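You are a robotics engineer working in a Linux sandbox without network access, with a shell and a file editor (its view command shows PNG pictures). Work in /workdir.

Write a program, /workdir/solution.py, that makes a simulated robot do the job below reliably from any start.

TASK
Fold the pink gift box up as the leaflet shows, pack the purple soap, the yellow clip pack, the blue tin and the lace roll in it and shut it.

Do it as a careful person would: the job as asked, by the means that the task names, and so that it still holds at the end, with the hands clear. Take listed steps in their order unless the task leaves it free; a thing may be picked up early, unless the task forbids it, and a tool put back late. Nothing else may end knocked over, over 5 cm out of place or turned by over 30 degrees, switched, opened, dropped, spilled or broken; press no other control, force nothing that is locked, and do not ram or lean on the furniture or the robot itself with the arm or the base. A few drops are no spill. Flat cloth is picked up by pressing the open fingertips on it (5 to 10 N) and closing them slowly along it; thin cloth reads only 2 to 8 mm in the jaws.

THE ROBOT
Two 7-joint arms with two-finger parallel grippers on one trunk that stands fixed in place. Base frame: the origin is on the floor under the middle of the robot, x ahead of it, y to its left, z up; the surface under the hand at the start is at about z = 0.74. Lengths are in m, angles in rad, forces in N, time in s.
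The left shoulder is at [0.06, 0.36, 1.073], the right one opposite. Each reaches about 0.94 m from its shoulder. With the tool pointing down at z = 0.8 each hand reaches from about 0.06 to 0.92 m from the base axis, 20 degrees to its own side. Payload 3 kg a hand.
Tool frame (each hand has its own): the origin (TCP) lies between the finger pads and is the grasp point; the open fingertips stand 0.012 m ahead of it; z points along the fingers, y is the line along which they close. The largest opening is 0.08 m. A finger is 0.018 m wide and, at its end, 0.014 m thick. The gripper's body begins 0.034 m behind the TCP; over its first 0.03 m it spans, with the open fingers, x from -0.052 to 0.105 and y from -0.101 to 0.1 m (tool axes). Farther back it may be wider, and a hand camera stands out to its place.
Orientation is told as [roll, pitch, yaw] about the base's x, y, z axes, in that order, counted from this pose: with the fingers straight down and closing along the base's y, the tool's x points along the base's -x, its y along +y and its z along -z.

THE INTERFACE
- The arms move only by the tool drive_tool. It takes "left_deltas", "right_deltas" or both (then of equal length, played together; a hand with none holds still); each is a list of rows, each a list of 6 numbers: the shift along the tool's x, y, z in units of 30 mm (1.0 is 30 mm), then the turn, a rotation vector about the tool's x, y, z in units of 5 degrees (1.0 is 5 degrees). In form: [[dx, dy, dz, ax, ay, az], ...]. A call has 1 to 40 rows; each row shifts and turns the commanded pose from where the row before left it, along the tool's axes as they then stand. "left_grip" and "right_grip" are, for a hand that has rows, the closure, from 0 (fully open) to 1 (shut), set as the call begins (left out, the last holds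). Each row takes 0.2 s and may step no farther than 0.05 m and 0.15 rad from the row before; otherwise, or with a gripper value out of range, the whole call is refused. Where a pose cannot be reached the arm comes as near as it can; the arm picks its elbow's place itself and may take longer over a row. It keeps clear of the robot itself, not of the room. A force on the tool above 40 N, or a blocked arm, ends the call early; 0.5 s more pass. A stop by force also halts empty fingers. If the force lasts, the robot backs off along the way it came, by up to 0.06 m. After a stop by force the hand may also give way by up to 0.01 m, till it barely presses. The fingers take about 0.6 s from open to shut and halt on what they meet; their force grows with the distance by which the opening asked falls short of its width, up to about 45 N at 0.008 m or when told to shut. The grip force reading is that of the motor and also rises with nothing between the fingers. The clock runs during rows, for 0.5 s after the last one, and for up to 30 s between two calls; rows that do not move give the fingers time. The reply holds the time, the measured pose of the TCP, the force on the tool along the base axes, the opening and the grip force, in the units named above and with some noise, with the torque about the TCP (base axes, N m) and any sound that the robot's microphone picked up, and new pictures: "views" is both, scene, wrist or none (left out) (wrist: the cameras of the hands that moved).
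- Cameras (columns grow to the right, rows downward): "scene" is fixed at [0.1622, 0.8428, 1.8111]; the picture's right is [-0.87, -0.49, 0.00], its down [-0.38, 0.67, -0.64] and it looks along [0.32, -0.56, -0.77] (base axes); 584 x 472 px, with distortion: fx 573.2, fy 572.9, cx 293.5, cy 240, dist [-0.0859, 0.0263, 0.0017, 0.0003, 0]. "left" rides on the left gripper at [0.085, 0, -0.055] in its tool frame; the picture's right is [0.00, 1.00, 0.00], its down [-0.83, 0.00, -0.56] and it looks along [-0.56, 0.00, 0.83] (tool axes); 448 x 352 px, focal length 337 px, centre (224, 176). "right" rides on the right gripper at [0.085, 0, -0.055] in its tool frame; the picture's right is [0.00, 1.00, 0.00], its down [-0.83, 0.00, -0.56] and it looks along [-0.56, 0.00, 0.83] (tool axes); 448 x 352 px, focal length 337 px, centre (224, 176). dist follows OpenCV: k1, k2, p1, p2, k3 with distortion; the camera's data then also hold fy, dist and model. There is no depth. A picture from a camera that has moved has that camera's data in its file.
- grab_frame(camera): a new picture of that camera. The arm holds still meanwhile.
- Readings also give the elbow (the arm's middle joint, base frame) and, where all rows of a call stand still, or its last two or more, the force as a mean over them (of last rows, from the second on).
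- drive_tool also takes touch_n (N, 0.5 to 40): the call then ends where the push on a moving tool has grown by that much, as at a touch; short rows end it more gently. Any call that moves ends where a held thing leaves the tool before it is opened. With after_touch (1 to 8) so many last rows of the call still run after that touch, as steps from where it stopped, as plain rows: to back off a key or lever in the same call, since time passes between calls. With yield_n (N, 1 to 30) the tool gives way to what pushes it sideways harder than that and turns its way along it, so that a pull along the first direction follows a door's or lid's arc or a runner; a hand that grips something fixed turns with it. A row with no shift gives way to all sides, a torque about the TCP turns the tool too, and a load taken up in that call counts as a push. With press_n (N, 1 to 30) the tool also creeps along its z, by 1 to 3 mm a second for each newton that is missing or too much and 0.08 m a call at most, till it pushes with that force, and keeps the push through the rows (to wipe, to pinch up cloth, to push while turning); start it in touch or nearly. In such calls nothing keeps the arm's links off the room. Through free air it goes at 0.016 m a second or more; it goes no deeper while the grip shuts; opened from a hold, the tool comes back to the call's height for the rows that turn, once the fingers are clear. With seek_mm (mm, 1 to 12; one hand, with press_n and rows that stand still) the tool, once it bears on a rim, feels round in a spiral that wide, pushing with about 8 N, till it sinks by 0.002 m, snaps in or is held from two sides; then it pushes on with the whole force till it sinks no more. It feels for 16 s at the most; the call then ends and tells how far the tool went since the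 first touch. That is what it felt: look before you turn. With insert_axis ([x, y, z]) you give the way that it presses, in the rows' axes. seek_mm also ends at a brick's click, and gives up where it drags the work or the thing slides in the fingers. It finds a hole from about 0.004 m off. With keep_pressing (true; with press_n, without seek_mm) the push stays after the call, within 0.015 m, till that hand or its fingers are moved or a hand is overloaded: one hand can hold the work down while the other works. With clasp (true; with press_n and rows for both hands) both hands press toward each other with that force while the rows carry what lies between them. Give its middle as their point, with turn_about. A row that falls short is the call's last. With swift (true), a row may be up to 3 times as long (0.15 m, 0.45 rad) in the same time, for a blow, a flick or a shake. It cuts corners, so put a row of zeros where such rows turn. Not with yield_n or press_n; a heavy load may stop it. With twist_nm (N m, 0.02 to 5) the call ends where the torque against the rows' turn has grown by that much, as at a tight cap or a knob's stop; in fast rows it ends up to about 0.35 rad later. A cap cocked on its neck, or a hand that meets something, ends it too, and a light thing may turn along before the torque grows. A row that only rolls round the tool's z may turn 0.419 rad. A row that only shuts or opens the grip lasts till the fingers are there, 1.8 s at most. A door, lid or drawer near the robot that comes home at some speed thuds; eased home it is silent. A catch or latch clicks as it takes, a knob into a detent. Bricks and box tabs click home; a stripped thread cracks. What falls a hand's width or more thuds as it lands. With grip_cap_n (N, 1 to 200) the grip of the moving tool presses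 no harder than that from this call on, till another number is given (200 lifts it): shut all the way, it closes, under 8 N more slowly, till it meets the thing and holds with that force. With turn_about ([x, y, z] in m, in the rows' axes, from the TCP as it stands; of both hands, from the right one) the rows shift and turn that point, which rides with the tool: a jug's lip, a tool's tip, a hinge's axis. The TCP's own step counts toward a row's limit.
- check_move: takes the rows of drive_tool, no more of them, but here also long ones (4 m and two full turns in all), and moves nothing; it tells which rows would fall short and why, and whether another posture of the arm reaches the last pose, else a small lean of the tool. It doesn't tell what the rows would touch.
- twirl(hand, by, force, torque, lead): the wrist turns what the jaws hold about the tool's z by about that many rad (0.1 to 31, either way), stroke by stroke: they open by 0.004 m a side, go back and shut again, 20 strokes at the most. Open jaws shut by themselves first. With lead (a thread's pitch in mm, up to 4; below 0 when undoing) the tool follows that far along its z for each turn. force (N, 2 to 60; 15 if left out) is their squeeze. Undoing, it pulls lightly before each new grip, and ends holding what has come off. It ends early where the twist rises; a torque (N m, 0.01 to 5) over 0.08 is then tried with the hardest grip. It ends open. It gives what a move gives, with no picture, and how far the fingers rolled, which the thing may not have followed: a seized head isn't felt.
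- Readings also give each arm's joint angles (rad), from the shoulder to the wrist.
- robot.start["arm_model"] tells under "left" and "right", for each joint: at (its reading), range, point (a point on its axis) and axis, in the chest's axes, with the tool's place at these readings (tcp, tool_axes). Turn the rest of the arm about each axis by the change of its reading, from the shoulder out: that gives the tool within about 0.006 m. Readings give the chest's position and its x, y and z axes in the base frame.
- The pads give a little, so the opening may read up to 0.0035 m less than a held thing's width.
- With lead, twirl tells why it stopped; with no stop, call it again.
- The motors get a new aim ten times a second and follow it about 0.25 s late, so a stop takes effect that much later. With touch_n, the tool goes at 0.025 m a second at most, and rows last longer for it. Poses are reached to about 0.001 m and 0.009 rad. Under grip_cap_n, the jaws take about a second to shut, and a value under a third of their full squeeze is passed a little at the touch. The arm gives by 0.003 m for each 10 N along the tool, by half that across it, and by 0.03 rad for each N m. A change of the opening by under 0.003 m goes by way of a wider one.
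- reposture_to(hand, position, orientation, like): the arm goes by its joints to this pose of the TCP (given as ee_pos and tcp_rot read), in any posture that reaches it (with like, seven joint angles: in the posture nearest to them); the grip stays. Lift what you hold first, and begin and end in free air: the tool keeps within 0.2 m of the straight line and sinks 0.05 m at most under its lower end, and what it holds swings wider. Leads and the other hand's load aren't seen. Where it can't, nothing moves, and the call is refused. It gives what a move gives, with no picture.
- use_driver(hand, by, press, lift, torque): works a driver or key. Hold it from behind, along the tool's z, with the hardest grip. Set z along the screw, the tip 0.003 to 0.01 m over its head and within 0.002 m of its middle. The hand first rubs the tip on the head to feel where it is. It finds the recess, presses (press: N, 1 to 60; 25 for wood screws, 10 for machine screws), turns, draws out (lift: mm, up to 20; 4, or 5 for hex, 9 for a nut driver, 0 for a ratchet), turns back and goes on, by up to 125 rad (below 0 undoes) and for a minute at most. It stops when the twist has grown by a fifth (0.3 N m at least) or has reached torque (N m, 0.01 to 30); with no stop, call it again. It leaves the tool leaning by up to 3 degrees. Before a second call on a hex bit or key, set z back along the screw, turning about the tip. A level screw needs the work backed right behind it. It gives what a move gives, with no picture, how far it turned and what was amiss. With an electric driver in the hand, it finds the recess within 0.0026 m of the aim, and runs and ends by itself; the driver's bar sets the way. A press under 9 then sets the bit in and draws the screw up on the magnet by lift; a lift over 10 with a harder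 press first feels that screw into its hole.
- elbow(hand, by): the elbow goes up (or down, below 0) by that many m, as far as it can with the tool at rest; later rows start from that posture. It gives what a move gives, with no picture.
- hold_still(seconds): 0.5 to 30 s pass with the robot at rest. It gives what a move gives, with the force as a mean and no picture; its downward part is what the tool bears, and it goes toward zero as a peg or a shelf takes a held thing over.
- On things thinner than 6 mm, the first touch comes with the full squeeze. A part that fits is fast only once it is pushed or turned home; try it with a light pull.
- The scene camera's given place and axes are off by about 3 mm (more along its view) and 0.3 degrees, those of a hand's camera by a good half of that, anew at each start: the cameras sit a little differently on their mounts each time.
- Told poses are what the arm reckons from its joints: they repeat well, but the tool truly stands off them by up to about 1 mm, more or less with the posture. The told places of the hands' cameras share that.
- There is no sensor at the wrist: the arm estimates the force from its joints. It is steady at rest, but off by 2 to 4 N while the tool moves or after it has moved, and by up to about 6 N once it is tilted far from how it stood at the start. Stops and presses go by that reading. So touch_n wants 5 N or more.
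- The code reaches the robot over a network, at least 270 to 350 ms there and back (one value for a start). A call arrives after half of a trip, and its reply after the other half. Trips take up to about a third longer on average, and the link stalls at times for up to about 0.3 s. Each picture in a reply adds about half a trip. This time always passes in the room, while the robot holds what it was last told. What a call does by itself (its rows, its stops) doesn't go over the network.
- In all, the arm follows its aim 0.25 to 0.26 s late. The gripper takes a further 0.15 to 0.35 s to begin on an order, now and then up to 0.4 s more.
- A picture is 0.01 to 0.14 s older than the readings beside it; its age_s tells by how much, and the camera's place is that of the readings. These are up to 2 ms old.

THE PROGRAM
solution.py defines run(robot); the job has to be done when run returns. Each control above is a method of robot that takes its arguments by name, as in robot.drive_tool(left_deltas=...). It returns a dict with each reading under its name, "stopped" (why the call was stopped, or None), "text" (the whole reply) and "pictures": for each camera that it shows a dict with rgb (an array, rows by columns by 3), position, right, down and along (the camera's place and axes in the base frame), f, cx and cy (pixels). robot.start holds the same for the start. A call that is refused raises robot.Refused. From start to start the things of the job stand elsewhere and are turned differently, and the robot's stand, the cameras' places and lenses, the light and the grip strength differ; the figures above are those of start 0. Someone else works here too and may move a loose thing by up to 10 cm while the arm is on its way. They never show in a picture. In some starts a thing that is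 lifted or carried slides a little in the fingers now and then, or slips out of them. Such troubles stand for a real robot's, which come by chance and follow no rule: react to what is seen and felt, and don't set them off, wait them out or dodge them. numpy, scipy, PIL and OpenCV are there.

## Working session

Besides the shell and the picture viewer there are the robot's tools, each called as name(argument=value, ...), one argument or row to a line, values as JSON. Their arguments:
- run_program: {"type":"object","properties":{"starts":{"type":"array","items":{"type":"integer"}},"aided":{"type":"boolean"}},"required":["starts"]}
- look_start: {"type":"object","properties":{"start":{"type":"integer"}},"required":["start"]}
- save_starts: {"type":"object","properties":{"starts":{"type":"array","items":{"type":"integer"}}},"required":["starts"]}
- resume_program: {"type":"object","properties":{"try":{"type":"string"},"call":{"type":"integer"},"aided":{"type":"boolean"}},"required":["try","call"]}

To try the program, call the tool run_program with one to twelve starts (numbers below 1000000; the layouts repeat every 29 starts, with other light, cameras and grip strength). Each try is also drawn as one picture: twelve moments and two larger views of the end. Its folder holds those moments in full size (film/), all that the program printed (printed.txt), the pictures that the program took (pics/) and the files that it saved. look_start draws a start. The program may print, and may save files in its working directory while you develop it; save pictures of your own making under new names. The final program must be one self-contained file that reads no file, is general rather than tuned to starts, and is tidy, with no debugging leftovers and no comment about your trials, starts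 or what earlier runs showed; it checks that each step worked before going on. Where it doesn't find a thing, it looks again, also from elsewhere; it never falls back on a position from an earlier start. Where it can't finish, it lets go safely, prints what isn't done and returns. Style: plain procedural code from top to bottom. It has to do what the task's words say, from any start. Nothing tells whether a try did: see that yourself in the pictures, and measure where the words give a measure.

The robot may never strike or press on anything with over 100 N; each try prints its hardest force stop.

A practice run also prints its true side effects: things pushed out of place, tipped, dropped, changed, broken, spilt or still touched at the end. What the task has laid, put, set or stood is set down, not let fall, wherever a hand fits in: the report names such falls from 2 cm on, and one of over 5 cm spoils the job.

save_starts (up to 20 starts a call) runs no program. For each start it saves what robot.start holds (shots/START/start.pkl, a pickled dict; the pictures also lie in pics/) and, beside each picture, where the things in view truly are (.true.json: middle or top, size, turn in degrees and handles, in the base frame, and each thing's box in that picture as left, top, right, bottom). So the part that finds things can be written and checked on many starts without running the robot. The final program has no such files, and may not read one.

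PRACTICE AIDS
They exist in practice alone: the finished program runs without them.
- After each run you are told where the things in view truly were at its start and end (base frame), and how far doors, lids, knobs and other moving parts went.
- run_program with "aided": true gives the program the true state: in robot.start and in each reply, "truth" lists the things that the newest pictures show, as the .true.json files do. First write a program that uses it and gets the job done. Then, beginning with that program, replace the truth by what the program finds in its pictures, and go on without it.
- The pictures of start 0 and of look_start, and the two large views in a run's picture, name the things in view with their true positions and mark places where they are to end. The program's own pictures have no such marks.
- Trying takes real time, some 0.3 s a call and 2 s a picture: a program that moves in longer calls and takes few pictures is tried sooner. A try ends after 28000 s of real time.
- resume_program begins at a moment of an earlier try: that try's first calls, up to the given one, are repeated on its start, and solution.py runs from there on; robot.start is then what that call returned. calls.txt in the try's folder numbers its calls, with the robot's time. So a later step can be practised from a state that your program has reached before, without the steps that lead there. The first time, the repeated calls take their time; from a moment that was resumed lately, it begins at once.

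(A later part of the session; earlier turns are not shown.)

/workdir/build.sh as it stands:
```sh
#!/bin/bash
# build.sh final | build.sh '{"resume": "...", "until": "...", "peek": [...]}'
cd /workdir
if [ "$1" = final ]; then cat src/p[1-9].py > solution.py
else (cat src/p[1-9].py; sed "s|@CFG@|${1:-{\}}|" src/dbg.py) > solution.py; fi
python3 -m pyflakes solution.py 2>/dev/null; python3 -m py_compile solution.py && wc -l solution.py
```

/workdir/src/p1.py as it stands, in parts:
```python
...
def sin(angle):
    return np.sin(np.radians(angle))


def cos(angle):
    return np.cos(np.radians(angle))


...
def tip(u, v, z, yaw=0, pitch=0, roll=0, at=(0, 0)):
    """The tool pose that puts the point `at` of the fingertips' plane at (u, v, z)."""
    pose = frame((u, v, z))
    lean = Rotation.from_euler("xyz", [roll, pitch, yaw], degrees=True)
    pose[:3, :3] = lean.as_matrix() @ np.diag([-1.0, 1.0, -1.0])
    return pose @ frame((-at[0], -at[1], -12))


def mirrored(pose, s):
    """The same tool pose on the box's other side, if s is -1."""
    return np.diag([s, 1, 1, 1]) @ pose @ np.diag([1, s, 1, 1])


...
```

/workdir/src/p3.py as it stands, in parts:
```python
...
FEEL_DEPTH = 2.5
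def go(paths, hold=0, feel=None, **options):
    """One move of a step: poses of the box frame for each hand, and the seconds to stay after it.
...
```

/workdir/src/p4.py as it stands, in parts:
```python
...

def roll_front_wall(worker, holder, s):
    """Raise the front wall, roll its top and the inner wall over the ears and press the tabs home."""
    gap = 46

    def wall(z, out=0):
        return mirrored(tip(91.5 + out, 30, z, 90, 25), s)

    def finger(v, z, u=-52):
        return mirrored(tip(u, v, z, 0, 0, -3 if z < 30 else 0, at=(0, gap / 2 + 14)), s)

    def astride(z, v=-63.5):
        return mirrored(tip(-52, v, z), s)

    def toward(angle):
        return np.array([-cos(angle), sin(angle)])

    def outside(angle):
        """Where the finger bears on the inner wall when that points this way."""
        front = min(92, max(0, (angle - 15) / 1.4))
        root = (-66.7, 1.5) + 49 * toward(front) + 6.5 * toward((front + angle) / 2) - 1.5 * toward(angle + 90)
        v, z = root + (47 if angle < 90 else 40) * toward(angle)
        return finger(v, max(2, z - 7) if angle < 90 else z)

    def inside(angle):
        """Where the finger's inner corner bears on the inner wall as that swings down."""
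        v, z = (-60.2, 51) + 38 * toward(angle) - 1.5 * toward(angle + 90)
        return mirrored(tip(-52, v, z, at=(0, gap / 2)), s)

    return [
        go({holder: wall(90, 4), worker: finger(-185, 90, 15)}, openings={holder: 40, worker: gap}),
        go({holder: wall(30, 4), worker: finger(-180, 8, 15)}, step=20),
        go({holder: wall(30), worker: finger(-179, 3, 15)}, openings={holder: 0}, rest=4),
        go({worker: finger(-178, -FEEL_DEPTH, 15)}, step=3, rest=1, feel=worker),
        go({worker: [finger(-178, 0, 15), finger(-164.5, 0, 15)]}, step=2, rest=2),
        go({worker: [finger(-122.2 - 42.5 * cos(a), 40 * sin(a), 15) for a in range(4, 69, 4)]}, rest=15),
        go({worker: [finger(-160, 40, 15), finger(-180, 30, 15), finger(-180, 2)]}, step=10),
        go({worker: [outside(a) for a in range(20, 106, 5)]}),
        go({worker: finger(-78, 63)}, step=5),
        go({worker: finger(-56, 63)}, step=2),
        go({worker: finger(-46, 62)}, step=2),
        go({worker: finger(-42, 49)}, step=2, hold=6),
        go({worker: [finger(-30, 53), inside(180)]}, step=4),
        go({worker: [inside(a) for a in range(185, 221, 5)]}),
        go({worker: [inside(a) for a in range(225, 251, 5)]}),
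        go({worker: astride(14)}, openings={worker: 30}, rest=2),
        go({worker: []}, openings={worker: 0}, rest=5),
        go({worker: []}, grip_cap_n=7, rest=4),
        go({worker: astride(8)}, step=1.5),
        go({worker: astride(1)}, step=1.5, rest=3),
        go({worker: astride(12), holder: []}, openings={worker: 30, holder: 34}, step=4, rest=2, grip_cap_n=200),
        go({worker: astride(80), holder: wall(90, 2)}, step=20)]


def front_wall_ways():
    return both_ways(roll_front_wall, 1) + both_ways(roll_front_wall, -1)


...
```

```bash
cd /workdir && cat old/e6.py old/e7.py; for r in 030 031 032 033; do echo == $r; cat runs/${r}_start2/printed.txt | cut -c1-220 | head -60; done
```

```text
def run(robot):
    init(robot);A(); setbox()
    K,H='left','right'
    go(**{K:tip(-52,-63.5,14,0),K+'_grip':1-12/80},hold=3);A()
    go(**{K:tip(-52,-63.5,5,0)},step=0.002,hold=2);A()
    go(**{K:tip(-52,-63.5,2,0)},step=0.002,hold=2);A()
    for w in (9,6,3):
        grip(K,w);A()
    r=grip(K,14);print(r['text'],r.keys());A()
    go(**{K:tip(-52,-63.5,-1,0)},step=0.002,hold=2);A()
    grip(K,30);A()
    go(**{K:tip(-52,-63.5,75,0)},step=0.02);A()
def run(robot):
    init(robot);A(); setbox()
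    K,H='left','right'; w=46
    G.cmd[H]=tip(91.5,30,30,90,25) if False else G.cmd[H]
    k=lambda u,v,z,w=w: tip(u,v,z,0,0,0,at=(0,w/2+14,12))
    c2=np.array([-66.7,50.5])
    P=lambda R,b: k(-52,*(c2+R*d(b)+1.5*np.array([-S(b),-C(b)])))
    go(**{K:[P(R,135) for R in (40,30,20,15)]},step=0.005);A()
    go(**{K:[P(15,b) for b in (140,150,160)]},step=0.002);A()
    go(**{K:[P(15,b) for b in (170,180)]},step=0.002);A()
    for z in (50,48,46,44):
        go(**{K:k(-52,-52,z)},step=0.002,hold=2);A()
    wait(5);A()
    go(**{K:k(-52,-52,56)},step=0.002,hold=2);A()
    go(**{K:k(-52,-20,60)},step=0.006);A()
    go(**{K:k(-52,-20,38)},step=0.004);A()
    go(**{K:tip(-52,-69+15,38,0),K+'_grip':1-30/80},step=0.003,hold=2);A()
    go(**{K:tip(-52,-69+15,14,0)},step=0.004);A()
    go(**{K:tip(-52,-69+9,14,0),K+'_grip':1-18/80},step=0.002,hold=2);A()
    go(**{K:tip(-52,-63.5,14,0),K+'_grip':1},step=0.002,hold=3);A()
    grip(K,40);A()
== 030
     box [0. 0. 1.] -104.0 0 IW=13 WT=5
 t=26.2 | l [ -53.1 -204.1    4.8] F[-3.1 -6.1 -0.1] o45.1 | r [80.4  0.3  2.7] F[ 2.9  3.8 13.8] o0.0
     box [0.7 1.2 1. ] -105.0 0 IW=14 WT=5
 t=29.1 | l [ -51.8 -173.9   65.3] F[-1.8 -3.1 -2.8] o45.7 | r [80.   0.   2.6] F[ 2.6  3.7 13.4] o0.0
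     box [-0.5  1.9  1. ] -105.0 0 FW=24 IW=25
 t=31.6 | l [ -51.9 -138.    86.9] F[-0.9 -8.8  2.1] o44.9 | r [80.   0.3  2.6] F[ 1.5  3.9 12. ] o0.0
     box [0.2 3.2 1. ] -106.0 0 FW=45 IW=29
 t=34.9 | l [-54.6 -71.5  83.9] F[-7.1 -5.7  2.4] o45.4 | r [82.6  2.2  2.5] F[ 9.4  7.4 14. ] o0.0
     box [18.5 29.3  1. ] -126.0 0 FW=49 IW=42 RS=1 WT=23
 t=37.8 | l [-53.8 -56.9  60. ] F[-5. -6. 10.] o45.0 | r [80.4  0.9  2.4] F[ 5.5  5.1 12.7] o0.0
     box [17. 31.  1.] -129.0 0 FW=36 IW=85 RS=1 WT=24
 t=40.1 | l [-53.2 -55.5  38.5] F[-1.9  0.8  2.8] o46.0 | r [80.4  0.7  2.5] F[ 3.5  5.8 14.4] o0.0
     box [17. 31.  1.] -129.0 0 FW=28 IW=119 RS=1 WT=23
 t=42.2 | l [-51.7 -53.6  37.5] F[-0.9 -1.   1.9] o29.8 | r [80.4  0.5  2.5] F[ 3.4  5.6 13.9] o0.0
     box [17. 31.  1.] -129.0 0 FW=22 IW=122 RS=1 WT=20
 t=44.9 | l [-52.4 -54.1  13.9] F[-1.9 -1.6  4. ] o29.8 | r [80.3  0.4  2.5] F[ 3.5  5.2 14.5] o0.0
     box [17. 31.  1.] -129.0 0 FW=9 IW=152 RS=1 WT=20
 t=47.1 | l [-52.  -59.2  14.3] F[-2.1  4.5  3.5] o18.0 | r [80.  -0.4  2.4] F[ 2.7  4.2 14. ] o0.0
     box [17.2 30.1  1. ] -129.0 0 FW=7 IW=152 RS=1 WT=17
 t=49.5 | l [-52.1 -62.   14.2] F[-1.6  3.3  1.9] o10.2 | r [80.  -0.6  2.4] F[ 2.6  3.6 14. ] o0.0
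     box [17.2 30.1  1. ] -129.0 0 FW=4 IW=150 RS=1 WT=16
     box [16.3 29.8  1. ] -129.0 0 FW=4 IW=150 RS=1 WT=16
 t=58.1 | l [-52.  -62.5  13.9] F[ 0.5 -1.6  0.9] o39.8 | r [79.9 -0.8  2.4] F[ 2.2  2.9 14. ] o0.0
     box [16.3 29.8  1. ] -129.0 0 FW=9 IW=154 RS=1 WT=18
== 031
     box [0. 0. 1.] -104.0 0 FW=85 IW=31 LBE=89 LFE=88 LS=81 RBE=89 RFE=89 RS=90 WT=25
 t=231.2 | l [-52.4 -94.3  62.1] F[ 0.1 -0.1  1.4] o46.6 | r [93.  29.5 29.8] F[1.1 1.  2.5] o2.6
     box [0. 0. 1.] -104.0 0 FW=55 IW=40 LBE=89 LFE=89 LS=81 RBE=89 RFE=89 RS=90 WT=64
 t=233.4 | l [-52.4 -89.4  58.8] F[-2.5  1.5  5. ] o46.6 | r [93.  29.5 29.8] F[0.7 1.4 2.7] o2.6
     box [0. 0. 1.] -104.0 0 FW=59 IW=40 LBE=89 LFE=94 LS=82 RBE=89 RFE=89 RS=90 WT=67
 t=235.5 | l [-52.3 -88.2  52.5] F[ 0.  -1.4  4.6] o46.6 | r [93.  29.5 29.8] F[0.5 1.  2.9] o2.6
     box [0. 0. 1.] -104.0 0 FW=58 IW=40 LBE=89 LFE=97 LS=89 RBE=89 RFE=89 RS=90 WT=76
 t=237.5 | l [-52.4 -88.4  52. ] F[2.3 0.  6.7] o46.6 | r [93.  29.5 29.8] F[-0.6  1.2  2.1] o2.6
     box [0. 0. 1.] -104.0 0 FW=58 IW=40 LBE=89 LFE=98 LS=89 RBE=89 RFE=89 RS=90 WT=76
 t=239.6 | l [-52.5 -88.2  51.6] F[1.6 0.1 8.6] o46.4 | r [92.9 29.5 29.8] F[-1.   1.3  1.9] o2.6
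     box [0. 0. 1.] -104.0 0 FW=58 IW=40 LBE=89 LFE=98 LS=89 RBE=89 RFE=90 RS=90 WT=76
 t=241.8 | l [-52.6 -87.7  51.3] F[-2.4 -1.3 14.6] o46.3 | r [92.9 29.5 29.8] F[-1.1  1.5  1.8] o2.6
     box [0. 0. 1.] -104.0 0 FW=58 IW=40 LBE=89 LFE=98 LS=89 RBE=89 RFE=90 RS=90 WT=76
 t=243.8 | l [-52.6 -87.3  51. ] F[-0.9 -1.3 19.6] o46.1 | r [93.  29.5 29.8] F[-1.1  2.   1.2] o2.6
     box [0. 0. 1.] -104.0 0 FW=59 IW=40 LBE=89 LFE=99 LS=90 RBE=89 RFE=90 RS=90 WT=76
     box [0. 0. 1.] -104.0 0 FW=60 IW=40 LBE=89 LFE=100 LS=90 RBE=89 RFE=91 RS=90 WT=76
 t=253.2 | l [-52.1 -89.5  55.8] F[ 1.4  0.9 -0.5] o46.4 | r [93.  29.3 29.8] F[-0.  -0.7  2. ] o2.6
     box [ 0.2 -1.   1. ] -104.0 0 FW=58 IW=36 LBE=89 LFE=93 LS=87 RBE=89 RFE=88 RS=90 WT=77
 t=255.7 | l [-52.8 -58.7  58.8] F[ 0.6 -1.  -0.4] o46.3 | r [93.  29.5 29.8] F[-0.1 -0.4  2.8] o2.6
     box [ 0.2 -1.   1. ] -104.0 0 FW=84 IW=29 LBE=89 LFE=99 LS=83 RBE=89 RFE=89 RS=90 WT=64
 t=258.2 | l [-52.7 -58.1  36.9] F[-0.8  1.4  3.8] o46.4 | r [93.  29.5 29.8] F[-0.5  0.3  1.5] o2.6
     box [ 0.2 -1.   1. ] -104.0 0 FW=87 IW=35 LBE=89 LFE=89 LS=89 RBE=89 RFE=89 RS=90 WT=88
 t=260.1 | l [-52.8 -55.3  37.2] F[ 0.1 -1.7  0. ] o31.4 | r [92.4 28.8 29.5] F[-0.8 -0.8  2.4] o2.8
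     box [ 0.5 -1.9  1. ] -103.0 0 FW=90 IW=36 LBE=89 LFE=91 LS=89 RBE=89 RFE=90 RS=90 WT=88
 t=263.4 | l [-52.9 -55.5  13. ] F[-2.1 -0.1  1.9] o30.4 | r [93.1 29.1 29.6] F[ 0.3 -0.9  2.8] o2.8
     box [ 1.5 -1.7  1. ] -103.0 0 FW=90 IW=53 LBE=89 LFE=90 LS=90 RBE=89 RFE=90 RS=90 WT=98
 t=265.6 | l [-52.9 -60.   13.4] F[-0.1  4.4 -0.1] o22.7 | r [93.  28.7 29.6] F[ 1.  -2.2  3.1] o2.8
     box [ 1.7 -2.7  2. ] -103.0 0 FW=89 IW=68 LBE=89 LFE=90 LS=90 RBE=89 RFE=90 RS=90 WT=93
 t=268.0 | l [-52.8 -65.5  14.3] F[-1.7  0.1  3.9] o9.0 | r [93.2 29.  29.6] F[ 1.2 -1.5  3. ] o2.6
     box [ 1.5 -1.7  1. ] -103.0 0 FW=90 IW=109 LBE=89 LFE=90 LS=88 RBE=89 RFE=90 RS=90 WT=71
 t=271.1 | l [-53.  -65.8  14.4] F[-1.4  0.5 -2.2] o40.0 | r [92.9 29.1 29.6] F[-0.1 -0.8  2.1] o2.8
     box [ 1.5 -1.7  1. ] -103.0 0 FW=90 IW=108 LBE=89 LFE=90 LS=88 RBE=89 RFE=90 RS=90 WT=70
== 032
     box [0. 0. 1.] -103.0 0 FW=90 IW=108 LBE=89 LFE=90 LS=88 RBE=89 RS=90 WT=70
taken
 t=273.7 | l [-51.4 -63.1  73.1] F[ 0.4  0.2 -2.6] o40.0 | r [92.2 29.4 29.8] F[ 0.1 -0.3  1.4] o2.6
     box [0. 0. 1.] -103.0 0 FW=90 IW=108 LBE=89 LFE=90 LS=88 RBE=89 RS=90 WT=70
 t=275.8 | l [-39.7 -63.   56.2] F[-1.  -0.  -0.4] o0.0 | r [92.1 29.4 29.8] F[ 0.4 -0.9  2.8] o2.6
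     box [-1.  -0.2  1. ] -103.0 0 FW=90 IW=108 LBE=89 LFE=90 LS=88 RBE=89 RS=90 WT=70
 t=278.1 | l [-39.6 -63.1  53.9] F[-1.8 -3.4  6.4] o0.0 | r [92.2 29.4 29.8] F[ 0.  -0.5  1. ] o2.6
     box [-0.2  1.   1. ] -103.0 0 FW=90 IW=107 LBE=89 LFE=90 LS=88 RBE=89 RS=90 WT=70
 t=280.2 | l [-39.6 -62.7  53.8] F[-1.7 -4.5 13.7] o0.0 | r [92.2 29.4 29.8] F[0.2 0.  1. ] o2.6
     box [-0.2  1.   1. ] -103.0 0 FW=90 IW=107 LBE=89 LFE=90 LS=88 RBE=89 RS=90 WT=70
 t=282.2 | l [-39.7 -62.   53.8] F[-3.5 -6.2 15.8] o0.0 | r [92.3 29.5 29.7] F[0.  0.7 1.3] o2.6
     box [-0.2  1.   1. ] -103.0 0 FW=90 IW=108 LBE=89 LFE=90 LS=88 RBE=89 RS=90 WT=69
 t=284.3 | l [-39.6 -61.8  53.7] F[-2.9 -3.6 18.7] o0.0 | r [92.3 29.5 29.7] F[0.4 0.7 1.3] o2.6
     box [-0.2  1.   1. ] -103.0 0 FW=90 IW=108 LBE=89 LFE=90 LS=88 RBE=89 RS=90 WT=69
 t=286.4 | l [-39.6 -61.7  53.6] F[-4.8 -7.1 23.5] o0.0 | r [92.4 29.5 29.7] F[0.1 1.4 0.6] o2.6
     box [-0.2  1.   1. ] -104.0 0 FW=90 IW=108 LBE=89 LFE=90 LS=88 RBE=89 RS=90 WT=69
 t=288.6 | l [-39.6 -61.5  53.6] F[-4.1 -8.2 31.2] o0.0 | r [92.5 29.5 29.7] F[0.1 2.3 0. ] o2.6
     box [-0.2  1.   1. ] -104.0 0 FW=91 IW=108 LBE=89 LFE=91 LS=88 RBE=89 RS=90 WT=70
taken
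 t=290.4 | l [-39.4 -63.1  97.7] F[-1.2  1.9 -3. ] o0.0 | r [91.9 29.1 29.7] F[1.2 0.5 1.4] o2.6
     box [-1.  -0.2  1. ] -103.0 0 FW=90 IW=107 LBE=89 LFE=90 LS=88 RBE=89 RS=90 WT=70
 t=292.6 | l [-39.6 -62.9  97.9] F[-0.8  0.1 -3.2] o0.0 | r [92.1 29.2 29.6] F[ 0.5 -0.2 -0.2] o29.6
     box [-0.2  1.   1. ] -103.0 0 FW=90 IW=107 LBE=89 LFE=90 LS=88 RBE=89 RS=90 WT=70
 t=297.7 | l [-199.7    1.2  147.5] F[ 0.3  1.5 -1.7] o0.0 | r [140.4 -59.5 119.7] F[ 0.1  0.2 -0.8] o80.0
     box [-0.2  1.   1. ] -103.0 0 FW=90 IW=107 LBE=89 LFE=90 LS=88 RBE=89 RFE=90 RS=90 WT=70
 t=301.7 | l [-199.2    1.4  147.7] F[-0.7  2.3 -1.2] o0.0 | r [  0.4 -40.7  99.1] F[-0.4 -0.5 -0.2] o80.0
     box [-0.2  1.   1. ] -103.0 0 FW=90 IW=107 LBE=89 LFE=90 LS=88 RBE=89 RS=90 WT=70
 t=305.6 | l [-199.     1.7  147.8] F[-0.5  0.8 -0.4] o0.0 | r [ -0.3 -41.2  99.4] F[ 0.1 -0.7 -0.3] o80.0
     box [-0.2  1.   1. ] -103.0 0 FW=90 IW=107 LBE=89 LFE=90 LS=88 RBE=89 RS=90 WT=70
     box [-0.2  1.   1. ] -103.0 0 FW=90 IW=107 LBE=89 LFE=90 LS=88 RBE=89 RS=90 WT=70
== 033
     box [0. 0. 1.] -103.0 0 FW=90 IW=108 LBE=89 LFE=90 LS=88 RBE=89 RS=90 WT=70
 t=273.7 | l [-52.1 -63.2  11.7] F[-1.6  0.6 -1.9] o12.0 | r [92.2 29.3 29.8] F[ 0.3 -1.   2.5] o2.8
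     box [0. 0. 1.] -103.0 0 FW=90 IW=108 LBE=89 LFE=90 LS=88 RBE=89 RS=90 WT=70
 t=276.4 | l [-51.6 -62.3   7.8] F[-3.4 -3.1 12.2] o12.0 | r [92.2 29.3 29.8] F[-0.2 -0.1  1.2] o2.8
     box [0. 0. 1.] -103.0 0 FW=90 IW=108 LBE=89 LFE=90 LS=88 RBE=89 RS=90 WT=70
 t=278.5 | l [-51.6 -62.    7.7] F[-2.6 -2.6 19.6] o12.0 | r [92.3 29.3 29.8] F[-0.3  0.5 -0.2] o2.8
     box [0. 0. 1.] -103.0 0 FW=90 IW=107 LBE=89 LFE=90 LS=88 RBE=89 RS=90 WT=70
 t=281.0 | l [-51.6 -62.1   7.7] F[-1.7 -2.9 19.4] o11.0 | r [92.4 29.4 29.8] F[0.3 0.4 0.9] o2.6
     box [0. 0. 1.] -103.0 0 FW=90 IW=108 LBE=89 LFE=90 LS=88 RBE=89 RS=90 WT=70
 t=283.3 | l [-51.4 -62.2   7.7] F[-3.  -2.7 17.6] o10.6 | r [92.4 29.4 29.8] F[0.8 0.6 2.2] o2.6
     box [0. 0. 1.] -103.0 0 FW=90 IW=108 LBE=89 LFE=90 LS=88 RBE=89 RS=90 WT=70
 t=285.6 | l [-51.9 -62.7   7.7] F[-0.2  1.6 -2.9] o9.1 | r [92.1 29.4 29.8] F[-0.7  0.1  0.5] o2.6 STOP stopped in row 3 (left hand): the force on the tool passed its limit at 40 N (the readings are from after the stop)
     box [-0.2  1.   2. ] -103.0 0 FW=90 IW=108 LBE=89 LFE=90 LS=88 RBE=89 RS=90 WT=72
 t=288.0 | l [-52.  -62.6   7.7] F[-1.9  0.5 -2.2] o14.2 | r [92.2 29.5 29.8] F[-1.1 -0.6  0.5] o2.6
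time: 288.0
left_ee_pos: [0.4878, 0.1598, 0.7597]
left_tcp_rot: [-0.003, -0.007, -1.807]
left_wrist_force: [0.9, 1.7, -2.2]
left_mean force: [0.75, 1.58, -2.4]
left_ft_torque: [-0.21, 0.15, 0.08]
left_opening: 0.0142
left_grasp_force: 0.0
left_joint angles: [0.328, 0.459, 0.084, 2.443, -0.122, 0.243, -1.283]
left_elbow: [0.2598, 0.2847, 1.3201]
right_ee_pos: [0.55, -0.0026, 0.7807]
right_tcp_rot: [-0.002, 0.438, -0.234]
right_wrist_force: [-0.3, 1.2, 0.5]
right_mean force: [-0.12, 1.15, 0.72]
right_ft_torque: [0.03, -0.05, 0.17]
right_opening: 0.0026
right_grasp_force: 34.1
right_joint angles: [0.553, 0.766, 0.002, 1.686, 0.354, 1.038, 0.552]
right_elbow: [0.297, -0.2138, 1.2439]
left joints allow a turn about the tool's z of: [3.142, -4.189]
chest position: [0.0, -0.0002, 1.073]
chest axes: [[1.0, 0.0, 0.0], [0.0, 1.0, 0.0], [0.0, 0.0, 1.0]]
stops so far: 1, the hardest at 40 N dict_keys(['stopped', 'text', 'time', 'left_ee_pos', 'left_tcp_rot', 'left_wrist_force', 'left_mean force', 'left_ft_torque', 'left_opening', 'left_grasp_force', 'left_joint angles', 
     box [-1.2  0.7  2. ] -103.0 0 FW=90 IW=104 LBE=89 LFE=90 LS=88 RBE=89 RS=90 WT=75
 t=290.1 | l [-51.5 -62.1   6.9] F[-2.2  1.6  3.4] o14.2 | r [92.3 29.6 29.8] F[-0.2  0.1  0.5] o2.6 heard: click, click
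     box [-0.2  1.   2. ] -103.0 0 FW=90 IW=99 LBE=89 LFE=90 LS=89 RBE=89 RS=90 WT=80
 t=292.9 | l [-51.5 -62.2   7. ] F[-1.3  0.4 -2. ] o30.1 | r [92.2 29.5 29.8] F[-0.3 -0.8  0.9] o2.6
     box [-1.2  0.7  2. ] -103.0 0 FW=90 IW=99 LBE=89 LFE=90 LS=89 RBE=89 RS=90 WT=80
 t=295.0 | l [-52.  -62.9  80.3] F[-0.3  3.2 -0.9] o30.1 | r [92.1 29.6 29.8] F[-0.   0.6  0.4] o2.6
     box [-1.2  0.7  2. ] -103.0 0 FW=90 IW=99 LBE=89 LFE=90 LS=89 RBE=89 RS=90 WT=80
```

```bash
cd /workdir && python3 - <<'EOF'
import re
s=open('src/p4.py').read()
a=s.index('def roll_front_wall'); b=s.index('def front_wall_ways')
new='''def roll_front_wall(worker, holder, s):
    """Raise the front wall, roll its top and the inner wall over the ears and press the tabs home.

    Of two creases this close, the one that gives first takes all the bending. So the finger
    bears near the inner wall's root till the wall top has been creased.
    """
    gap = 54

    def wall(z, out=0):
        return mirrored(tip(91.5 + out, 30, z, 90, 25), s)

    def finger(v, z, u=-52):
        return mirrored(tip(u, v, z, 0, 0, -3 if z < 30 else 0, at=(0, gap / 2 + 14)), s)

    def astride(z, v=-63.5):
        return mirrored(tip(-52, v, z), s)

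    def toward(angle):
        return np.array([-cos(angle), sin(angle)])

    def bearing(front, top, inner, out):
        """The point of the inner wall's face that is `out` from its root, with the creases at these angles."""
        root = (-66.7, 1.5) + 49 * toward(front) + 6.5 * toward(front + top)
        return root + out * toward(front + top + inner) - 1.5 * toward(front + top + inner + 90)

    def raising(angle):
        front = (angle - 15) / 1.4
        v, z = bearing(front, (angle - front) / 2, (angle - front) / 2, 47 if angle < 90 else 40)
        return finger(v, max(2, z - 7) if angle < 90 else z)

    return [
        go({holder: wall(90, 4), worker: finger(-185, 90, 15)}, openings={holder: 40, worker: gap}),
        go({holder: wall(30, 4), worker: finger(-180, 8, 15)}, step=20),
        go({holder: wall(30), worker: finger(-179, 3, 15)}, openings={holder: 0}, rest=4),
        go({worker: finger(-178, -FEEL_DEPTH, 15)}, step=3, rest=1, feel=worker),
        go({worker: [finger(-178, 0, 15), finger(-164.5, 0, 15)]}, step=2, rest=2),
        go({worker: [finger(-122.2 - 42.5 * cos(a), 40 * sin(a), 15) for a in range(4, 69, 4)]}, rest=15),
        go({worker: [finger(-160, 40, 15), finger(-180, 30, 15), finger(-180, 2)]}, step=10),
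        go({worker: [raising(a) for a in range(20, 131, 5)]}, hold=5),
        go({worker: [raising(a) for a in range(120, 89, -10)] + [finger(-145, 85), finger(-145, 56)]}, step=12),
        go({worker: [finger(-112, 66), finger(-85, 73)]}, step=5),
        go({worker: finger(*bearing(86, 14, 14, 18))}, step=3),
        go({worker: [finger(*bearing(86, 22, 18, 18))]}, step=2),
        go({worker: [finger(*bearing(86, 30, 22, 18))]}, step=2),
        go({worker: [finger(*bearing(86, 40, 24, 18))]}, step=2),
        go({worker: [finger(*bearing(86, 55, 24, 18))]}, step=2),
        go({worker: [finger(*bearing(86, 70, 24, 18))]}, step=2, hold=3),
        go({worker: [finger(-38, 60), finger(-18, 60)]}, step=5),
        go({worker: finger(-18, 38)}, step=4),
        go({worker: astride(38, -54)}, openings={worker: 30}, step=4, rest=2),
        go({worker: astride(14, -54)}, step=4),
        go({worker: astride(14, -60)}, openings={worker: 18}, step=2, rest=2),
        go({worker: astride(14)}, openings={worker: 0}, step=2, rest=4),
        go({worker: []}, grip_cap_n=7, rest=4),
        go({worker: astride(8)}, step=1.5),
        go({worker: astride(2)}, step=1.5, rest=3),
        go({worker: astride(12), holder: []}, openings={worker: 30, holder: 34}, step=4, rest=2, grip_cap_n=200),
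        go({worker: astride(80), holder: wall(90, 2)}, step=20)]


'''
open('src/p4.py','w').write(s[:a]+new+s[b:])
EOF
./build.sh '{"resume":"/workdir/runs/060_start13/ck_99.pkl","until":"right wing","peek":["front wall"],"show":["front wall","wall top","inner wall"],"tries":1}'
```

```text
1242 solution.py
```

resume_program(
  try="060_start13",
  call=99,
  aided=true,
)

```text
start 13: the program ran to its end; ended at 452 s after 57 calls; force stops 0; side effects: none; picture: runs/061_start13/film.png
truly, at the start (base frame, m): pink gift box middle [0.5, 0.16, 0.741], turned -20.0 degrees; purple soap middle [0.545, -0.148, 0.757], turned 14.0 degrees; pink gift box inside top [0.501, 0.162, 0.743], turned -20.0 degrees; yellow clip pack middle [0.627, -0.128, 0.756], turned 14.0 degrees; blue tin middle [0.649, -0.216, 0.757], turned 14.0 degrees; lace roll middle [0.567, -0.237, 0.757], turned 14.0 degrees; board of goods middle [0.597, -0.18, 0.744], turned 14.0 degrees; pink gift box right side middle [0.61, 0.121, 0.741], turned to 0.0 degrees (shut 90.0, open 0.0); pink gift box back wall middle [0.531, 0.246, 0.741], turned to -0.0 degrees (shut 90.0, open 0.0); pink gift box front wall middle [0.469, 0.074, 0.741], turned to -0.0 degrees (shut 90.0, open 0.0); pink gift box right back ear middle [0.64, 0.207, 0.741], turned to 0.0 degrees (shut 90.0, open 0.0); pink gift box wall top middle [0.46, 0.048, 0.741], turned to -0.0 degrees (shut 90.0, open 0.0); pink gift box right front ear middle [0.578, 0.034, 0.741], turned to -0.0 degrees (shut 90.0, open 0.0); pink gift box left side middle [0.391, 0.199, 0.741], turned to -0.0 degrees (shut 90.0, open 0.0); pink gift box inner wall middle [0.451, 0.022, 0.741], turned to -0.0 degrees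 (shut 90.0, open 0.0); pink gift box left back ear middle [0.421, 0.285, 0.741], turned to 0.0 degrees (shut 90.0, open 0.0)
truly, at the end (base frame, m): pink gift box middle [0.54, 0.102, 0.742], turned -50.0 degrees; purple soap middle [0.545, -0.148, 0.757], turned 14.0 degrees; pink gift box inside top [0.541, 0.103, 0.743], turned -50.0 degrees; yellow clip pack middle [0.627, -0.128, 0.756], turned 14.0 degrees; blue tin middle [0.649, -0.216, 0.757], turned 14.0 degrees; lace roll middle [0.567, -0.237, 0.757], turned 14.0 degrees; pink gift box right side middle [0.599, 0.031, 0.766], turned to 88.8 degrees (shut 90.0, open 0.0); pink gift box right back ear middle [0.63, 0.093, 0.767], turned to 88.6 degrees (shut 90.0, open 0.0); pink gift box wall top middle [0.491, 0.061, 0.791], turned to 81.9 degrees (shut 90.0, open 0.0); pink gift box left lid wing middle [0.611, 0.298, 0.742], turned to 0.5 degrees (shut 90.0, open 0.0); pink gift box inner wall middle [0.494, 0.064, 0.767], turned to 97.2 degrees (shut 90.0, open 0.0); pink gift box front wall middle [0.488, 0.059, 0.766], turned to 89.5 degrees (shut 90.0, open 0.0); pink gift box left back ear middle [0.547, 0.192, 0.766], turned to 90.0 degrees (shut 90.0, open 0.0); pink gift box lid middle [0.676, 0.216, 0.742], turned to 0.1 degrees (shut 90.0, open 0.0); pink gift box lid flap middle [0.739, 0.268, 0.742], turned to 0.0 degrees (shut 90.0, open 0.0); pink gift box back wall middle [0.61, 0.161, 0.742], turned to -0.1 degrees (shut 90.0, open 0.0)
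truly, parts that move: pink gift box right side turns from 90 (shut) to 0 (open) degrees: 0 at the start, 0 to 88.8 on the way, 88.8 at the end; pink gift box back wall turns from 90 (shut) to 0 (open) degrees: -0 at the start, -0.9 to 0.1 on the way, -0.1 at the end; pink gift box front wall turns from 90 (shut) to 0 (open) degrees: -0 at the start, -0 to 90.7 on the way, 89.5 at the end; pink gift box right back ear turns from 90 (shut) to 0 (open) degrees: 0 at the start, 0 to 88.7 on the way, 88.6 at the end; pink gift box wall top turns from 90 (shut) to 0 (open) degrees: -0 at the start, -0 to 97.3 on the way, 81.9 at the end; pink gift box right front ear turns from 90 (shut) to 0 (open) degrees: -0 at the start, -0 to 89.6 on the way, 89.6 at the end; pink gift box left side turns from 90 (shut) to 0 (open) degrees: -0 at the start, -0 to 90.5 on the way, 90 at the end; pink gift box inner wall turns from 90 (shut) to 0 (open) degrees: -0 at the start, -0 to 107.5 on the way, 97.2 at the end
front wall (call 99, real 24)
  look v25 c156 t=451 at[539,101,-50] mm=0.000 err[-1.0,-0.8,-0.1] FW=89/90 WT=70/82 IW=70/97
```

```bash
cd /workdir && cut -c1-170 runs/061_start13/log.txt
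```

```text
front wall (call 99, real 24)
100 CHECK 0.7s 21 every row is in reach
101 t=357 l[-97.2  29.4  87.6] F[1 0 2] o40 r[ -15.3 -227.6   88.4] F[ 1  1 -2] o54
102 t=360 l[-96.5  29.8  27.3] F[0 1 0] o40 r[ -14.6 -221.4    8.7] F[0 2 0] o54 |  box[-0.1  1.4] -0
104 t=362 l[-92.6  30.2  27.1] F[1 1 1] o3 r[ -14.6 -221.1    3.7] F[2 1 0] o54 |  box[-1.5  1.3] -0
106 t=364 r[ -14.8 -220.7    2. ] F[ 2 -6 10] o53 |  box[-1.5  1.3] -0
108 t=368 r[ -14.6 -208.3    2.5] F[ 1 -6  5] o53 |  box[-1.5  1.3] -0
110 t=376 r[ -13.4 -182.9   37.9] F[  2 -11   9] o52 | FW=1 WT=22 IW=29 box[-2.1  8.3] 1
112 t=380 r[  52.8 -223.     3.5] F[0 1 0] o54 | WT=8 IW=12 box[-1.5  1.3] -0
114 t=386 r[ 52.7 -88.4  88.6] F[1 0 4] o54 | FW=75 WT=26 IW=31 box[-1.6  2.7] 1
116 t=392 l[-93.1  29.9  27.1] F[0 2 2] o3 r[ 52.7 -88.7  88.7] F[1 0 4] o54
117 t=396 r[  52.7 -187.1   54.7] F[-1  2  0] o54 | FW=41 WT=12 IW=16 box[-1.5  1.3] -0
119 t=400 r[  52.3 -127.9   71.7] F[ 1  0 -1] o54 | FW=62 WT=18 IW=22 box[-0.8  2. ] 1
121 t=403 r[  52.5 -105.5   74.2] F[-2 -1  4] o54 | FW=79 WT=19 IW=21 box[-0.8  2. ] 1
123 t=405 r[  52.5 -100.7   73.7] F[-1 -1  5] o54 | FW=82 WT=20 IW=22 box[-0.8  2. ] 1
125 t=407 r[ 52.6 -96.1  71.9] F[ 0 -1  5] o54 | FW=85 WT=22 IW=24 box[-0.8  2. ] 1
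127 t=409 r[ 52.4 -92.3  69.7] F[ 0 -1  8] o54 | FW=87 WT=25 IW=27 box[-0.8  2. ] 1
129 t=411 r[ 52.5 -88.4  65.2] F[-1  1  8] o54 | FW=86 WT=36 IW=31 box[-0.8  2. ] 1
131 t=413 r[ 52.5 -86.6  59. ] F[-1  1  7] o54 | FW=85 WT=47 IW=38 box[-0.8  2. ] 1
133 t=418 l[-92.7  29.5  27.2] F[1 1 2] o3 r[ 52.4 -87.4  58.3] F[-1  1  6] o54
134 t=420 r[ 52.7 -61.5  59.7] F[ 0 -3  3] o53 | FW=91 WT=50 IW=34 box[-0.3  4.2] 2
136 t=422 r[ 52.7 -59.3  39.6] F[0 1 4] o54 | FW=91 WT=79 IW=42 box[-0.2  2.8] 1
138 t=425 r[ 51.8 -55.2  38.6] F[0 1 3] o30 | FW=88 WT=85 IW=41 box[-1.4 -0.2] -0
140 t=427 r[ 52.8 -54.5  15.9] F[1 3 4] o30 | FW=88 WT=97 IW=53 box[-1.4 -0.2] -0
142 t=430 r[ 52.6 -59.8  14.9] F[0 4 3] o21 | FW=89 WT=90 IW=72 box[-1.2 -1.6] -1
144 t=432 r[ 52.3 -64.   15.6] F[2 4 4] o9 | FW=90 WT=73 IW=108 box[-1.4 -0.2] -0
146 t=434 r[ 52.3 -63.9  15.4] F[2 1 5] o9 | FW=90 WT=74 IW=106 box[-1.4 -0.2] -0
148 t=437 r[ 52.5 -64.   12.4] F[ 2  1 11] o10 heard: click, click | FW=90 WT=81 IW=100 box[-1.4 -0.2] -0
150 t=440 r[ 52.6 -63.3   6.8] F[ 2  2 10] o9 | FW=90 WT=82 IW=99 box[-2.1  0.5] -0
152 t=442 l[-92.8  29.5  27.3] F[2 1 0] o34 r[ 52.2 -65.7  10.7] F[ 1  3 -2] o30 | FW=90 WT=82 IW=97 box[-1.4 -0.2] -0
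154 t=444 l[-94.9  29.2  87.2] F[-1  2  0] o34 r[ 52.5 -66.1  78.3] F[ 1  2 -1] o30 | FW=90 WT=82 IW=97 box[-1.4 -0.2] -0
156 t=451 l[-132.3  214.1  218.1] F[2 1 2] o80 r[129.1  -7.3 218.2] F[2 2 0] o80
  look v25 c156 t=451 at[539,101,-50] mm=0.000 err[-1.0,-0.8,-0.1] FW=89/90 WT=70/82 IW=70/97
```

```bash
cd /workdir && python3 - <<'EOF'
s=open('src/p4.py').read()
a=s.index('        go({worker: [finger(-112, 66), finger(-85, 73)]}'); b=s.index('        go({worker: astride(38, -54)}')
s=s[:a]+'''        go({worker: [finger(-112, 66), finger(-85, 73), finger(*bearing(86, 14, 14, 18))]}, step=5),
        go({worker: [finger(*bearing(86, top, min(24, 6 + top / 1.8), 18)) for top in range(20, 71, 5)]}, hold=3),
        go({worker: [finger(-38, 60), finger(-18, 60), finger(-18, 38)]}, step=4),
'''+s[b:]
s=s.replace('''        go({worker: astride(8)}, step=1.5),
        go({worker: astride(2)}, step=1.5, rest=3),
''','''        go({worker: astride(3)}, step=1.5, rest=3),
''')
open('src/p4.py','w').write(s)
EOF
./build.sh '{"resume":"/workdir/runs/061_start13/ck_156.pkl","tries":2}'; cat old/e15.py old/e14.py old/e17.py
```

```text
1235 solution.py
def down(x,y,z,yaw): 
    Q=rpy(0,0,yaw); return np.array([x,y,z])-Q[:,2]*0.012,Q
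def pack(name,u,v,yaw,w,dy):
    t=G.T[name]; x,y,_=t['centre']; py=t['yaw']+dy
    go(right=down(x,y,0.87,py),right_grip=max(0,1-(w+20)/80))
    go(right=down(x,y,0.7565,py),step=0.02,hold=1)
    grip('right',0,n=5,grip_cap_n=15)
    go(right=down(x,y,0.87,py),step=0.03)
    go(right=[tip(u,v,130,yaw),tip(u,v,40,yaw)]);go(right=tip(u,v,11,yaw),step=0.008,hold=1,tag='set')
    grip('right',w+4,n=4)
    go(right=tip(u,v,70,yaw),step=0.02)
def push(u0,u1):
    go(right=tip(u0,3,70,180),right_grip=1-36/80);go(right=tip(u0,3,12,180),step=0.02)
    go(right=[tip(u1,3,12,180),tip(u0,3,12,180)],step=0.006);go(right=tip(u0,3,130,180));A(cam='right')
def run(robot):
    init(robot);A(); setbox();G.quiet=1
    go(left=tip(-300,-100,200,90),right=tip(230,0,150,180));A()
    pack('yellow clip pack',34,3,90,40,-90);push(-5,30)
    pack('blue tin',-35,-22,90,48,-90);go(right=shift('right',(0,0,60)))
    pack('lace roll',-35,29,90,48,-90);push(10,-21)
    pack('purple soap',4,8,180,66,0);go(right=shift('right',(0,0,60)))
    still('right',grip_cap_n=200);go(right=tip(0,0,180,90));A(cam='right')
    for n in ('yellow clip pack','blue tin','lace roll','purple soap'): print(n,G.B.T@(np.array(G.T[n]['centre'])-G.c)*1000,G.T[n]['yaw'])
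def vs(s,psi,out,BW=90,sp=92,be=50,ga=10,o=34,up=0):
    e=np.array([0,C(psi),S(psi)]);n=np.array([0,-S(psi),C(psi)]);u=np.array([s,0,0.])
    h=np.array([0,66.6+49*C(BW),1.5+49*S(BW)])
    y=u*S(be)+n*C(be); z=(-u*C(be)+n*S(be))*C(ga)-e*S(ga)
    R=ori(y,z)
    if R[1,0]>0: R=ori(-y,z)
    P=h+e*sp+u*(89+out)+n*(o*C(be)-1.5-up)-y*o/2
    return tipR(*P,R,at=(9,0,12))
def run(robot):
    init(robot);A(); setbox();G.quiet=1
    K,H='right','left';PS=138
    go(right=tip(100,120,220,270),left=tip(-100,-100,150,90))
    h=lambda z: tip(0,-64,z,90,-40,at=(9,0,12))
    go(left=h(80),left_grip=1-50/80);go(left=h(56),step=0.01);go(left=h(49),step=0.003,hold=1)
    k=lambda v,z: tip(35,v+9,z,270)
    go(right=[k(215,200),k(215,82)],right_grip=0.95)
    P=[k(66.6+174.5*C(a)+1.5*S(a),1.5+173*S(a)-np.interp(a,(43,90),(33,10))) for a in range(43,89,3)]
    q=lambda a,r: k(66.6+r*C(a)+1.5*S(a),50.5+r*S(a)-1.5*C(a))
    go(right=P+[q(a,np.interp(a,(90,180),(112,100))) for a in range(93,PS+1,3)],tag='pushed');A()
    go(left=h(60),step=0.003);A(cam='left');go(left=[tip(-60,-120,110,90,-20),tip(-200,-80,150,90)]);A()
    print(clear(q(PS,106),vs(-1,PS,22)))
    go(left=[vs(-1,PS,60,up=30),vs(-1,PS,22,up=8),vs(-1,PS,22)],left_grip=1-34/80);A()
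    go(right=shift('right',(0,10,20)),step=0.005)
    go(right=[tip(200,60,200,180),tip(220,0,180,90),vs(1,PS,60,up=30),vs(1,PS,22,up=8),vs(1,PS,22)],right_grip=1-34/80);A()
    for out,p in ((10,135),(0,133),(-4,133)):
        go(left=vs(-1,p,out),right=vs(1,p,out),step=0.005,hold=1,tag='in');A()
    for a0,a1 in ((134,142),(142,150),(150,156)):
        r=range(a0+2,a1+1,2)
        go(left=[vs(-1,a,-4) for a in r],right=[vs(1,a,-4) for a in r],tag='dn');A()
def vs(s,psi,out,BW=90,sp=92,be=50,ga=10,o=34,up=0):
    e=np.array([0,C(psi),S(psi)]);n=np.array([0,-S(psi),C(psi)]);u=np.array([s,0,0.])
    h=np.array([0,66.6+49*C(BW),1.5+49*S(BW)])
    y=u*S(be)+n*C(be); z=(-u*C(be)+n*S(be))*C(ga)-e*S(ga)
    R=ori(y,z)
    if R[1,0]>0: R=ori(-y,z)
    P=h+e*sp+u*(89+out)+n*(o*C(be)-1.5-up)-y*o/2
    return tipR(*P,R,at=(9,0,12))
def run(robot):
    init(robot);A(); setbox([0.527,0.1],-102);G.quiet=1
    for h,s in (('left',-1),('right',1)): G.cmd[h]=vs(s,156,-4)
    r=range(158,165,2)
    go(left=[vs(-1,a,-2) for a in r],right=[vs(1,a,-2) for a in r],tag='dn');A()
    go(left=vs(-1,164,6),right=vs(1,164,6),step=0.004);A()
    go(left=vs(-1,164,12,up=10),right=vs(1,164,12,up=10),step=0.004);A()
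    go(left=vs(-1,164,60,up=50),right=vs(1,164,60,up=50),step=0.01);A();wait(5);A();setbox()
    go(left=tip(-250,0,200,90),right=tip(100,0,200,90))
    go(right=tip(0,-25,130,90),right_grip=0.95)
    for z in (90,75,65,55,48):
        go(right=tip(0,-25,z,90),step=0.004,hold=2,tag='p');A(cam='right')
    wait(3)
    for z in (53,60,100):
        go(right=tip(0,-25,z,90),step=0.004,hold=2);A(cam='right')
    for i in range(3): wait(10);A(cam='right')
```

resume_program(
  try="061_start13",
  call=156,
  aided=true,
)

```text
start 13: the program ran to its end; ended at 560 s after 44 calls; force stops 3, the hardest at 40 N; side effects: none; picture: runs/062_start13/film.png
truly, at the start (base frame, m): pink gift box middle [0.5, 0.16, 0.741], turned -20.0 degrees; purple soap middle [0.545, -0.148, 0.757], turned 14.0 degrees; pink gift box inside top [0.501, 0.162, 0.743], turned -20.0 degrees; yellow clip pack middle [0.627, -0.128, 0.756], turned 14.0 degrees; blue tin middle [0.649, -0.216, 0.757], turned 14.0 degrees; lace roll middle [0.567, -0.237, 0.757], turned 14.0 degrees; board of goods middle [0.597, -0.18, 0.744], turned 14.0 degrees; pink gift box right side middle [0.61, 0.121, 0.741], turned to 0.0 degrees (shut 90.0, open 0.0); pink gift box back wall middle [0.531, 0.246, 0.741], turned to -0.0 degrees (shut 90.0, open 0.0); pink gift box front wall middle [0.469, 0.074, 0.741], turned to -0.0 degrees (shut 90.0, open 0.0); pink gift box right back ear middle [0.64, 0.207, 0.741], turned to 0.0 degrees (shut 90.0, open 0.0); pink gift box wall top middle [0.46, 0.048, 0.741], turned to -0.0 degrees (shut 90.0, open 0.0); pink gift box right front ear middle [0.578, 0.034, 0.741], turned to -0.0 degrees (shut 90.0, open 0.0); pink gift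 box left side middle [0.391, 0.199, 0.741], turned to -0.0 degrees (shut 90.0, open 0.0); pink gift box inner wall middle [0.451, 0.022, 0.741], turned to -0.0 degrees (shut 90.0, open 0.0); pink gift box left back ear middle [0.421, 0.285, 0.741], turned to 0.0 degrees (shut 90.0, open 0.0)
truly, at the end (base frame, m): pink gift box middle [0.469, 0.023, 0.742], turned -61.0 degrees; purple soap middle [0.545, -0.148, 0.757], turned 14.0 degrees; pink gift box inside top [0.47, 0.024, 0.743], turned -61.0 degrees; yellow clip pack middle [0.627, -0.128, 0.756], turned 14.0 degrees; blue tin middle [0.649, -0.216, 0.757], turned 14.0 degrees; lace roll middle [0.567, -0.237, 0.757], turned 14.0 degrees; pink gift box right side middle [0.514, -0.057, 0.766], turned to 88.8 degrees (shut 90.0, open 0.0); pink gift box right back ear middle [0.556, -0.002, 0.767], turned to 88.6 degrees (shut 90.0, open 0.0); pink gift box left lid wing middle [0.574, 0.203, 0.742], turned to 0.5 degrees (shut 90.0, open 0.0); pink gift box wall top middle [0.414, -0.009, 0.791], turned to 81.9 degrees (shut 90.0, open 0.0); board of goods middle [0.597, -0.18, 0.744], turned 14.0 degrees; pink gift box left back ear middle [0.493, 0.109, 0.766], turned to 90.0 degrees (shut 90.0, open 0.0); pink gift box inner wall middle [0.417, -0.007, 0.767], turned to 97.2 degrees (shut 90.0, open 0.0); pink gift box front wall middle [0.411, -0.01, 0.766], turned to 89.5 degrees (shut 90.0, open 0.0); pink gift box lid middle [0.623, 0.11, 0.741], turned to 0.0 degrees (shut 90.0, open 0.0); pink gift box right lid wing middle [0.675, 0.023, 0.753], turned to 40.4 degrees (shut 90.0, open 0.0)
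truly, parts that move: pink gift box right side turns from 90 (shut) to 0 (open) degrees: 0 at the start, 0 to 90 on the way, 88.8 at the end; pink gift box back wall turns from 90 (shut) to 0 (open) degrees: -0 at the start, -0.9 to 0.1 on the way, -0 at the end; pink gift box front wall turns from 90 (shut) to 0 (open) degrees: -0 at the start, -0 to 90.7 on the way, 89.5 at the end; pink gift box right back ear turns from 90 (shut) to 0 (open) degrees: 0 at the start, 0 to 88.7 on the way, 88.6 at the end; pink gift box wall top turns from 90 (shut) to 0 (open) degrees: -0 at the start, -0 to 97.3 on the way, 81.9 at the end; pink gift box right front ear turns from 90 (shut) to 0 (open) degrees: -0 at the start, -0 to 96.8 on the way, 89.6 at the end; pink gift box left side turns from 90 (shut) to 0 (open) degrees: -0 at the start, -0 to 90.5 on the way, 89.9 at the end; pink gift box inner wall turns from 90 (shut) to 0 (open) degrees: -0 at the start, -0 to 107.5 on the way, 97.2 at the end
right wing (call 156, real 119)
  carry [470.  20. -60.]
  look v27 c165 t=478 at[469,21,-60] mm=0.000 err[-0.7,-1.3,-0.2] WT=69/82 IW=70/97 RW=-1
  look v29 c179 t=513 at[470,21,-60] mm=0.000 err[-0.6,-1.3,-0.1] WT=70/82 IW=70/97 RW=38/40
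left wing (call 179, real 184)
left wing: stopped in row 4 (left hand): the force on the tool passed its limit at 40 N (the readings are from after the stop); the commanded pose is now the measured one
while letting go: stopped in row 1 (left hand): the force on the tool passed its limit at 40 N (the readings are from after the stop); the commanded pose is now the measured one
  look v31 c189 t=535 at[468,21,-60] mm=0.000 err[-1.0,-0.7,0.7] WT=69/82 IW=70/97 LW=-0/0
left wing: stopped in row 3 (left hand): the force on the tool passed its limit at 40 N (the readings are from after the stop); the commanded pose is now the measured one
  look v33 c199 t=558 at[468,21,-60] mm=0.000 err[-0.8,-1.5,0.6] WT=69/82 IW=70/97 LW=-0/0
Not done: the left wing could not be folded
```

```bash
cd /workdir && cut -c1-190 runs/062_start13/log.txt | sed -n 12,60p
```

```text
  look v27 c165 t=478 at[469,21,-60] mm=0.000 err[-0.7,-1.3,-0.2] WT=69/82 IW=70/97 RW=-1
166 CHECK 2.3s 12 every row is in reach
167 t=483 l[-60.9 191.4  72.7] F[1 1 1] o4 r[154.3 189.3  73.6] F[ 0  2 -1] o3
168 t=485 l[-60.6 191.8   5.5] F[0 0 1] o4
169 t=486 l[-60.1 192.3   3.1] F[-7 -5 23] o4
170 t=488 r[150.6 189.1   7.2] F[-1  3  0] o3
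171 t=490 r[146.8 189.8   0.3] F[0 0 5] o4
172 t=493 r[137.3 189.2   0.3] F[3 0 3] o3
173 t=498 r[124.4 189.3  22.4] F[-1  1 -1] o3
174 t=500 r[145.3 189.6   1.3] F[-2  3 -1] o3
175 t=504 r[107.1 189.5  30.2] F[3 2 2] o3 right hand out of reach, approached as far as the arm can: row 15 (row 15: the arm would meet the other arm; short by 0.003 m and 0.0 rad)
176 t=506 l[-59.9 192.8   3.1] F[-3 -3 22] o4 r[107.1 189.6  30.2] F[3 2 2] o3
177 t=508 r[140.3 189.5  71.3] F[ 0  4 -1] o3
178 t=509 l[-60.6 191.9  71.5] F[ 2  1 -1] o4
179 t=513 l[-155.6  190.6  217.1] F[0 1 0] o80 r[149.2  19.8 214.8] F[-1  2 -2] o80
  look v29 c179 t=513 at[470,21,-60] mm=0.000 err[-0.6,-1.3,-0.1] WT=70/82 IW=70/97 RW=38/40
left wing (call 179, real 184)
180 CHECK 0.8s 12 every row is in reach
181 t=518 l[-154.2  192.    71.4] F[0 0 0] o4 r[ 69.2 190.2  69.7] F[1 2 0] o4
182 t=520 r[ 70.7 189.8   3.2] F[ 2 -8 14] o4
183 t=522 r[ 70.  190.9   3.2] F[ 2 -7 21] o4
184 t=523 l[-149.9  191.5    5.6] F[1 0 1] o4
185 t=525 l[-146.9  193.5    0.3] F[-2  0  3] o4 STOP stopped in row 4 (left hand): the force on the tool passed its limit at 40 N (the readings are from after the stop); the commanded pose 
186 t=526 l[-146.3  193.2    0.5] F[0 0 1] o10 r[ 69.9 192.1   3.3] F[0 0 1] o24 STOP stopped in row 1 (left hand): the force on the tool passed its limit at 40 N (the readings are from afte
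187 t=528 l[-147.3  193.3    0.6] F[0 0 0] o24 r[ 70.  192.3   3.4] F[-1  0  0] o24
188 t=531 l[-146.8  193.4  189.2] F[0 0 0] o24 r[ 70.2 191.3 189.9] F[ 0  1 -1] o24
189 t=535 l[-152.4  191.5  218.9] F[ 0  0 -1] o80 r[143.3  20.9 219.7] F[-2  2 -2] o80
  look v31 c189 t=535 at[468,21,-60] mm=0.000 err[-1.0,-0.7,0.7] WT=69/82 IW=70/97 LW=-0/0
190 CHECK 0.9s 12 every row is in reach
191 t=540 l[-154.1  192.3   74.7] F[2 1 2] o4 r[ 60.  192.1  75.4] F[0 1 0] o5
192 t=542 r[ 60.7 191.9   7.9] F[0 2 0] o5
193 t=544 r[ 60.5 193.1   3.2] F[ 1 -2 11] o5
194 t=545 l[-149.5  191.6    7.3] F[0 1 2] o4
195 t=547 l[-146.8  191.9    0.2] F[-6 -1  7] o3
196 t=548 l[-146.1  192.4    0.3] F[0 1 0] o3 STOP stopped in row 3 (left hand): the force on the tool passed its limit at 40 N (the readings are from after the stop); the commanded pose is 
197 t=550 l[-146.1  192.4    0.3] F[ 1  1 -2] o24 r[ 60.5 193.4   3.4] F[ 0  2 -1] o24
198 t=554 l[-145.8  191.8  190.5] F[-1  2 -1] o24 r[ 61.4 192.9 196.7] F[-1  2  0] o24
199 t=558 l[-151.6  190.6  220.6] F[0 1 1] o80 r[144.6  23.  226.1] F[0 1 0] o80
  look v33 c199 t=558 at[468,21,-60] mm=0.000 err[-0.8,-1.5,0.6] WT=69/82 IW=70/97 LW=-0/0
200 t=560 l[-151.5  190.3  220.6] F[0 0 0] o80 r[144.6  22.8 226.2] F[0 1 0] o80
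```

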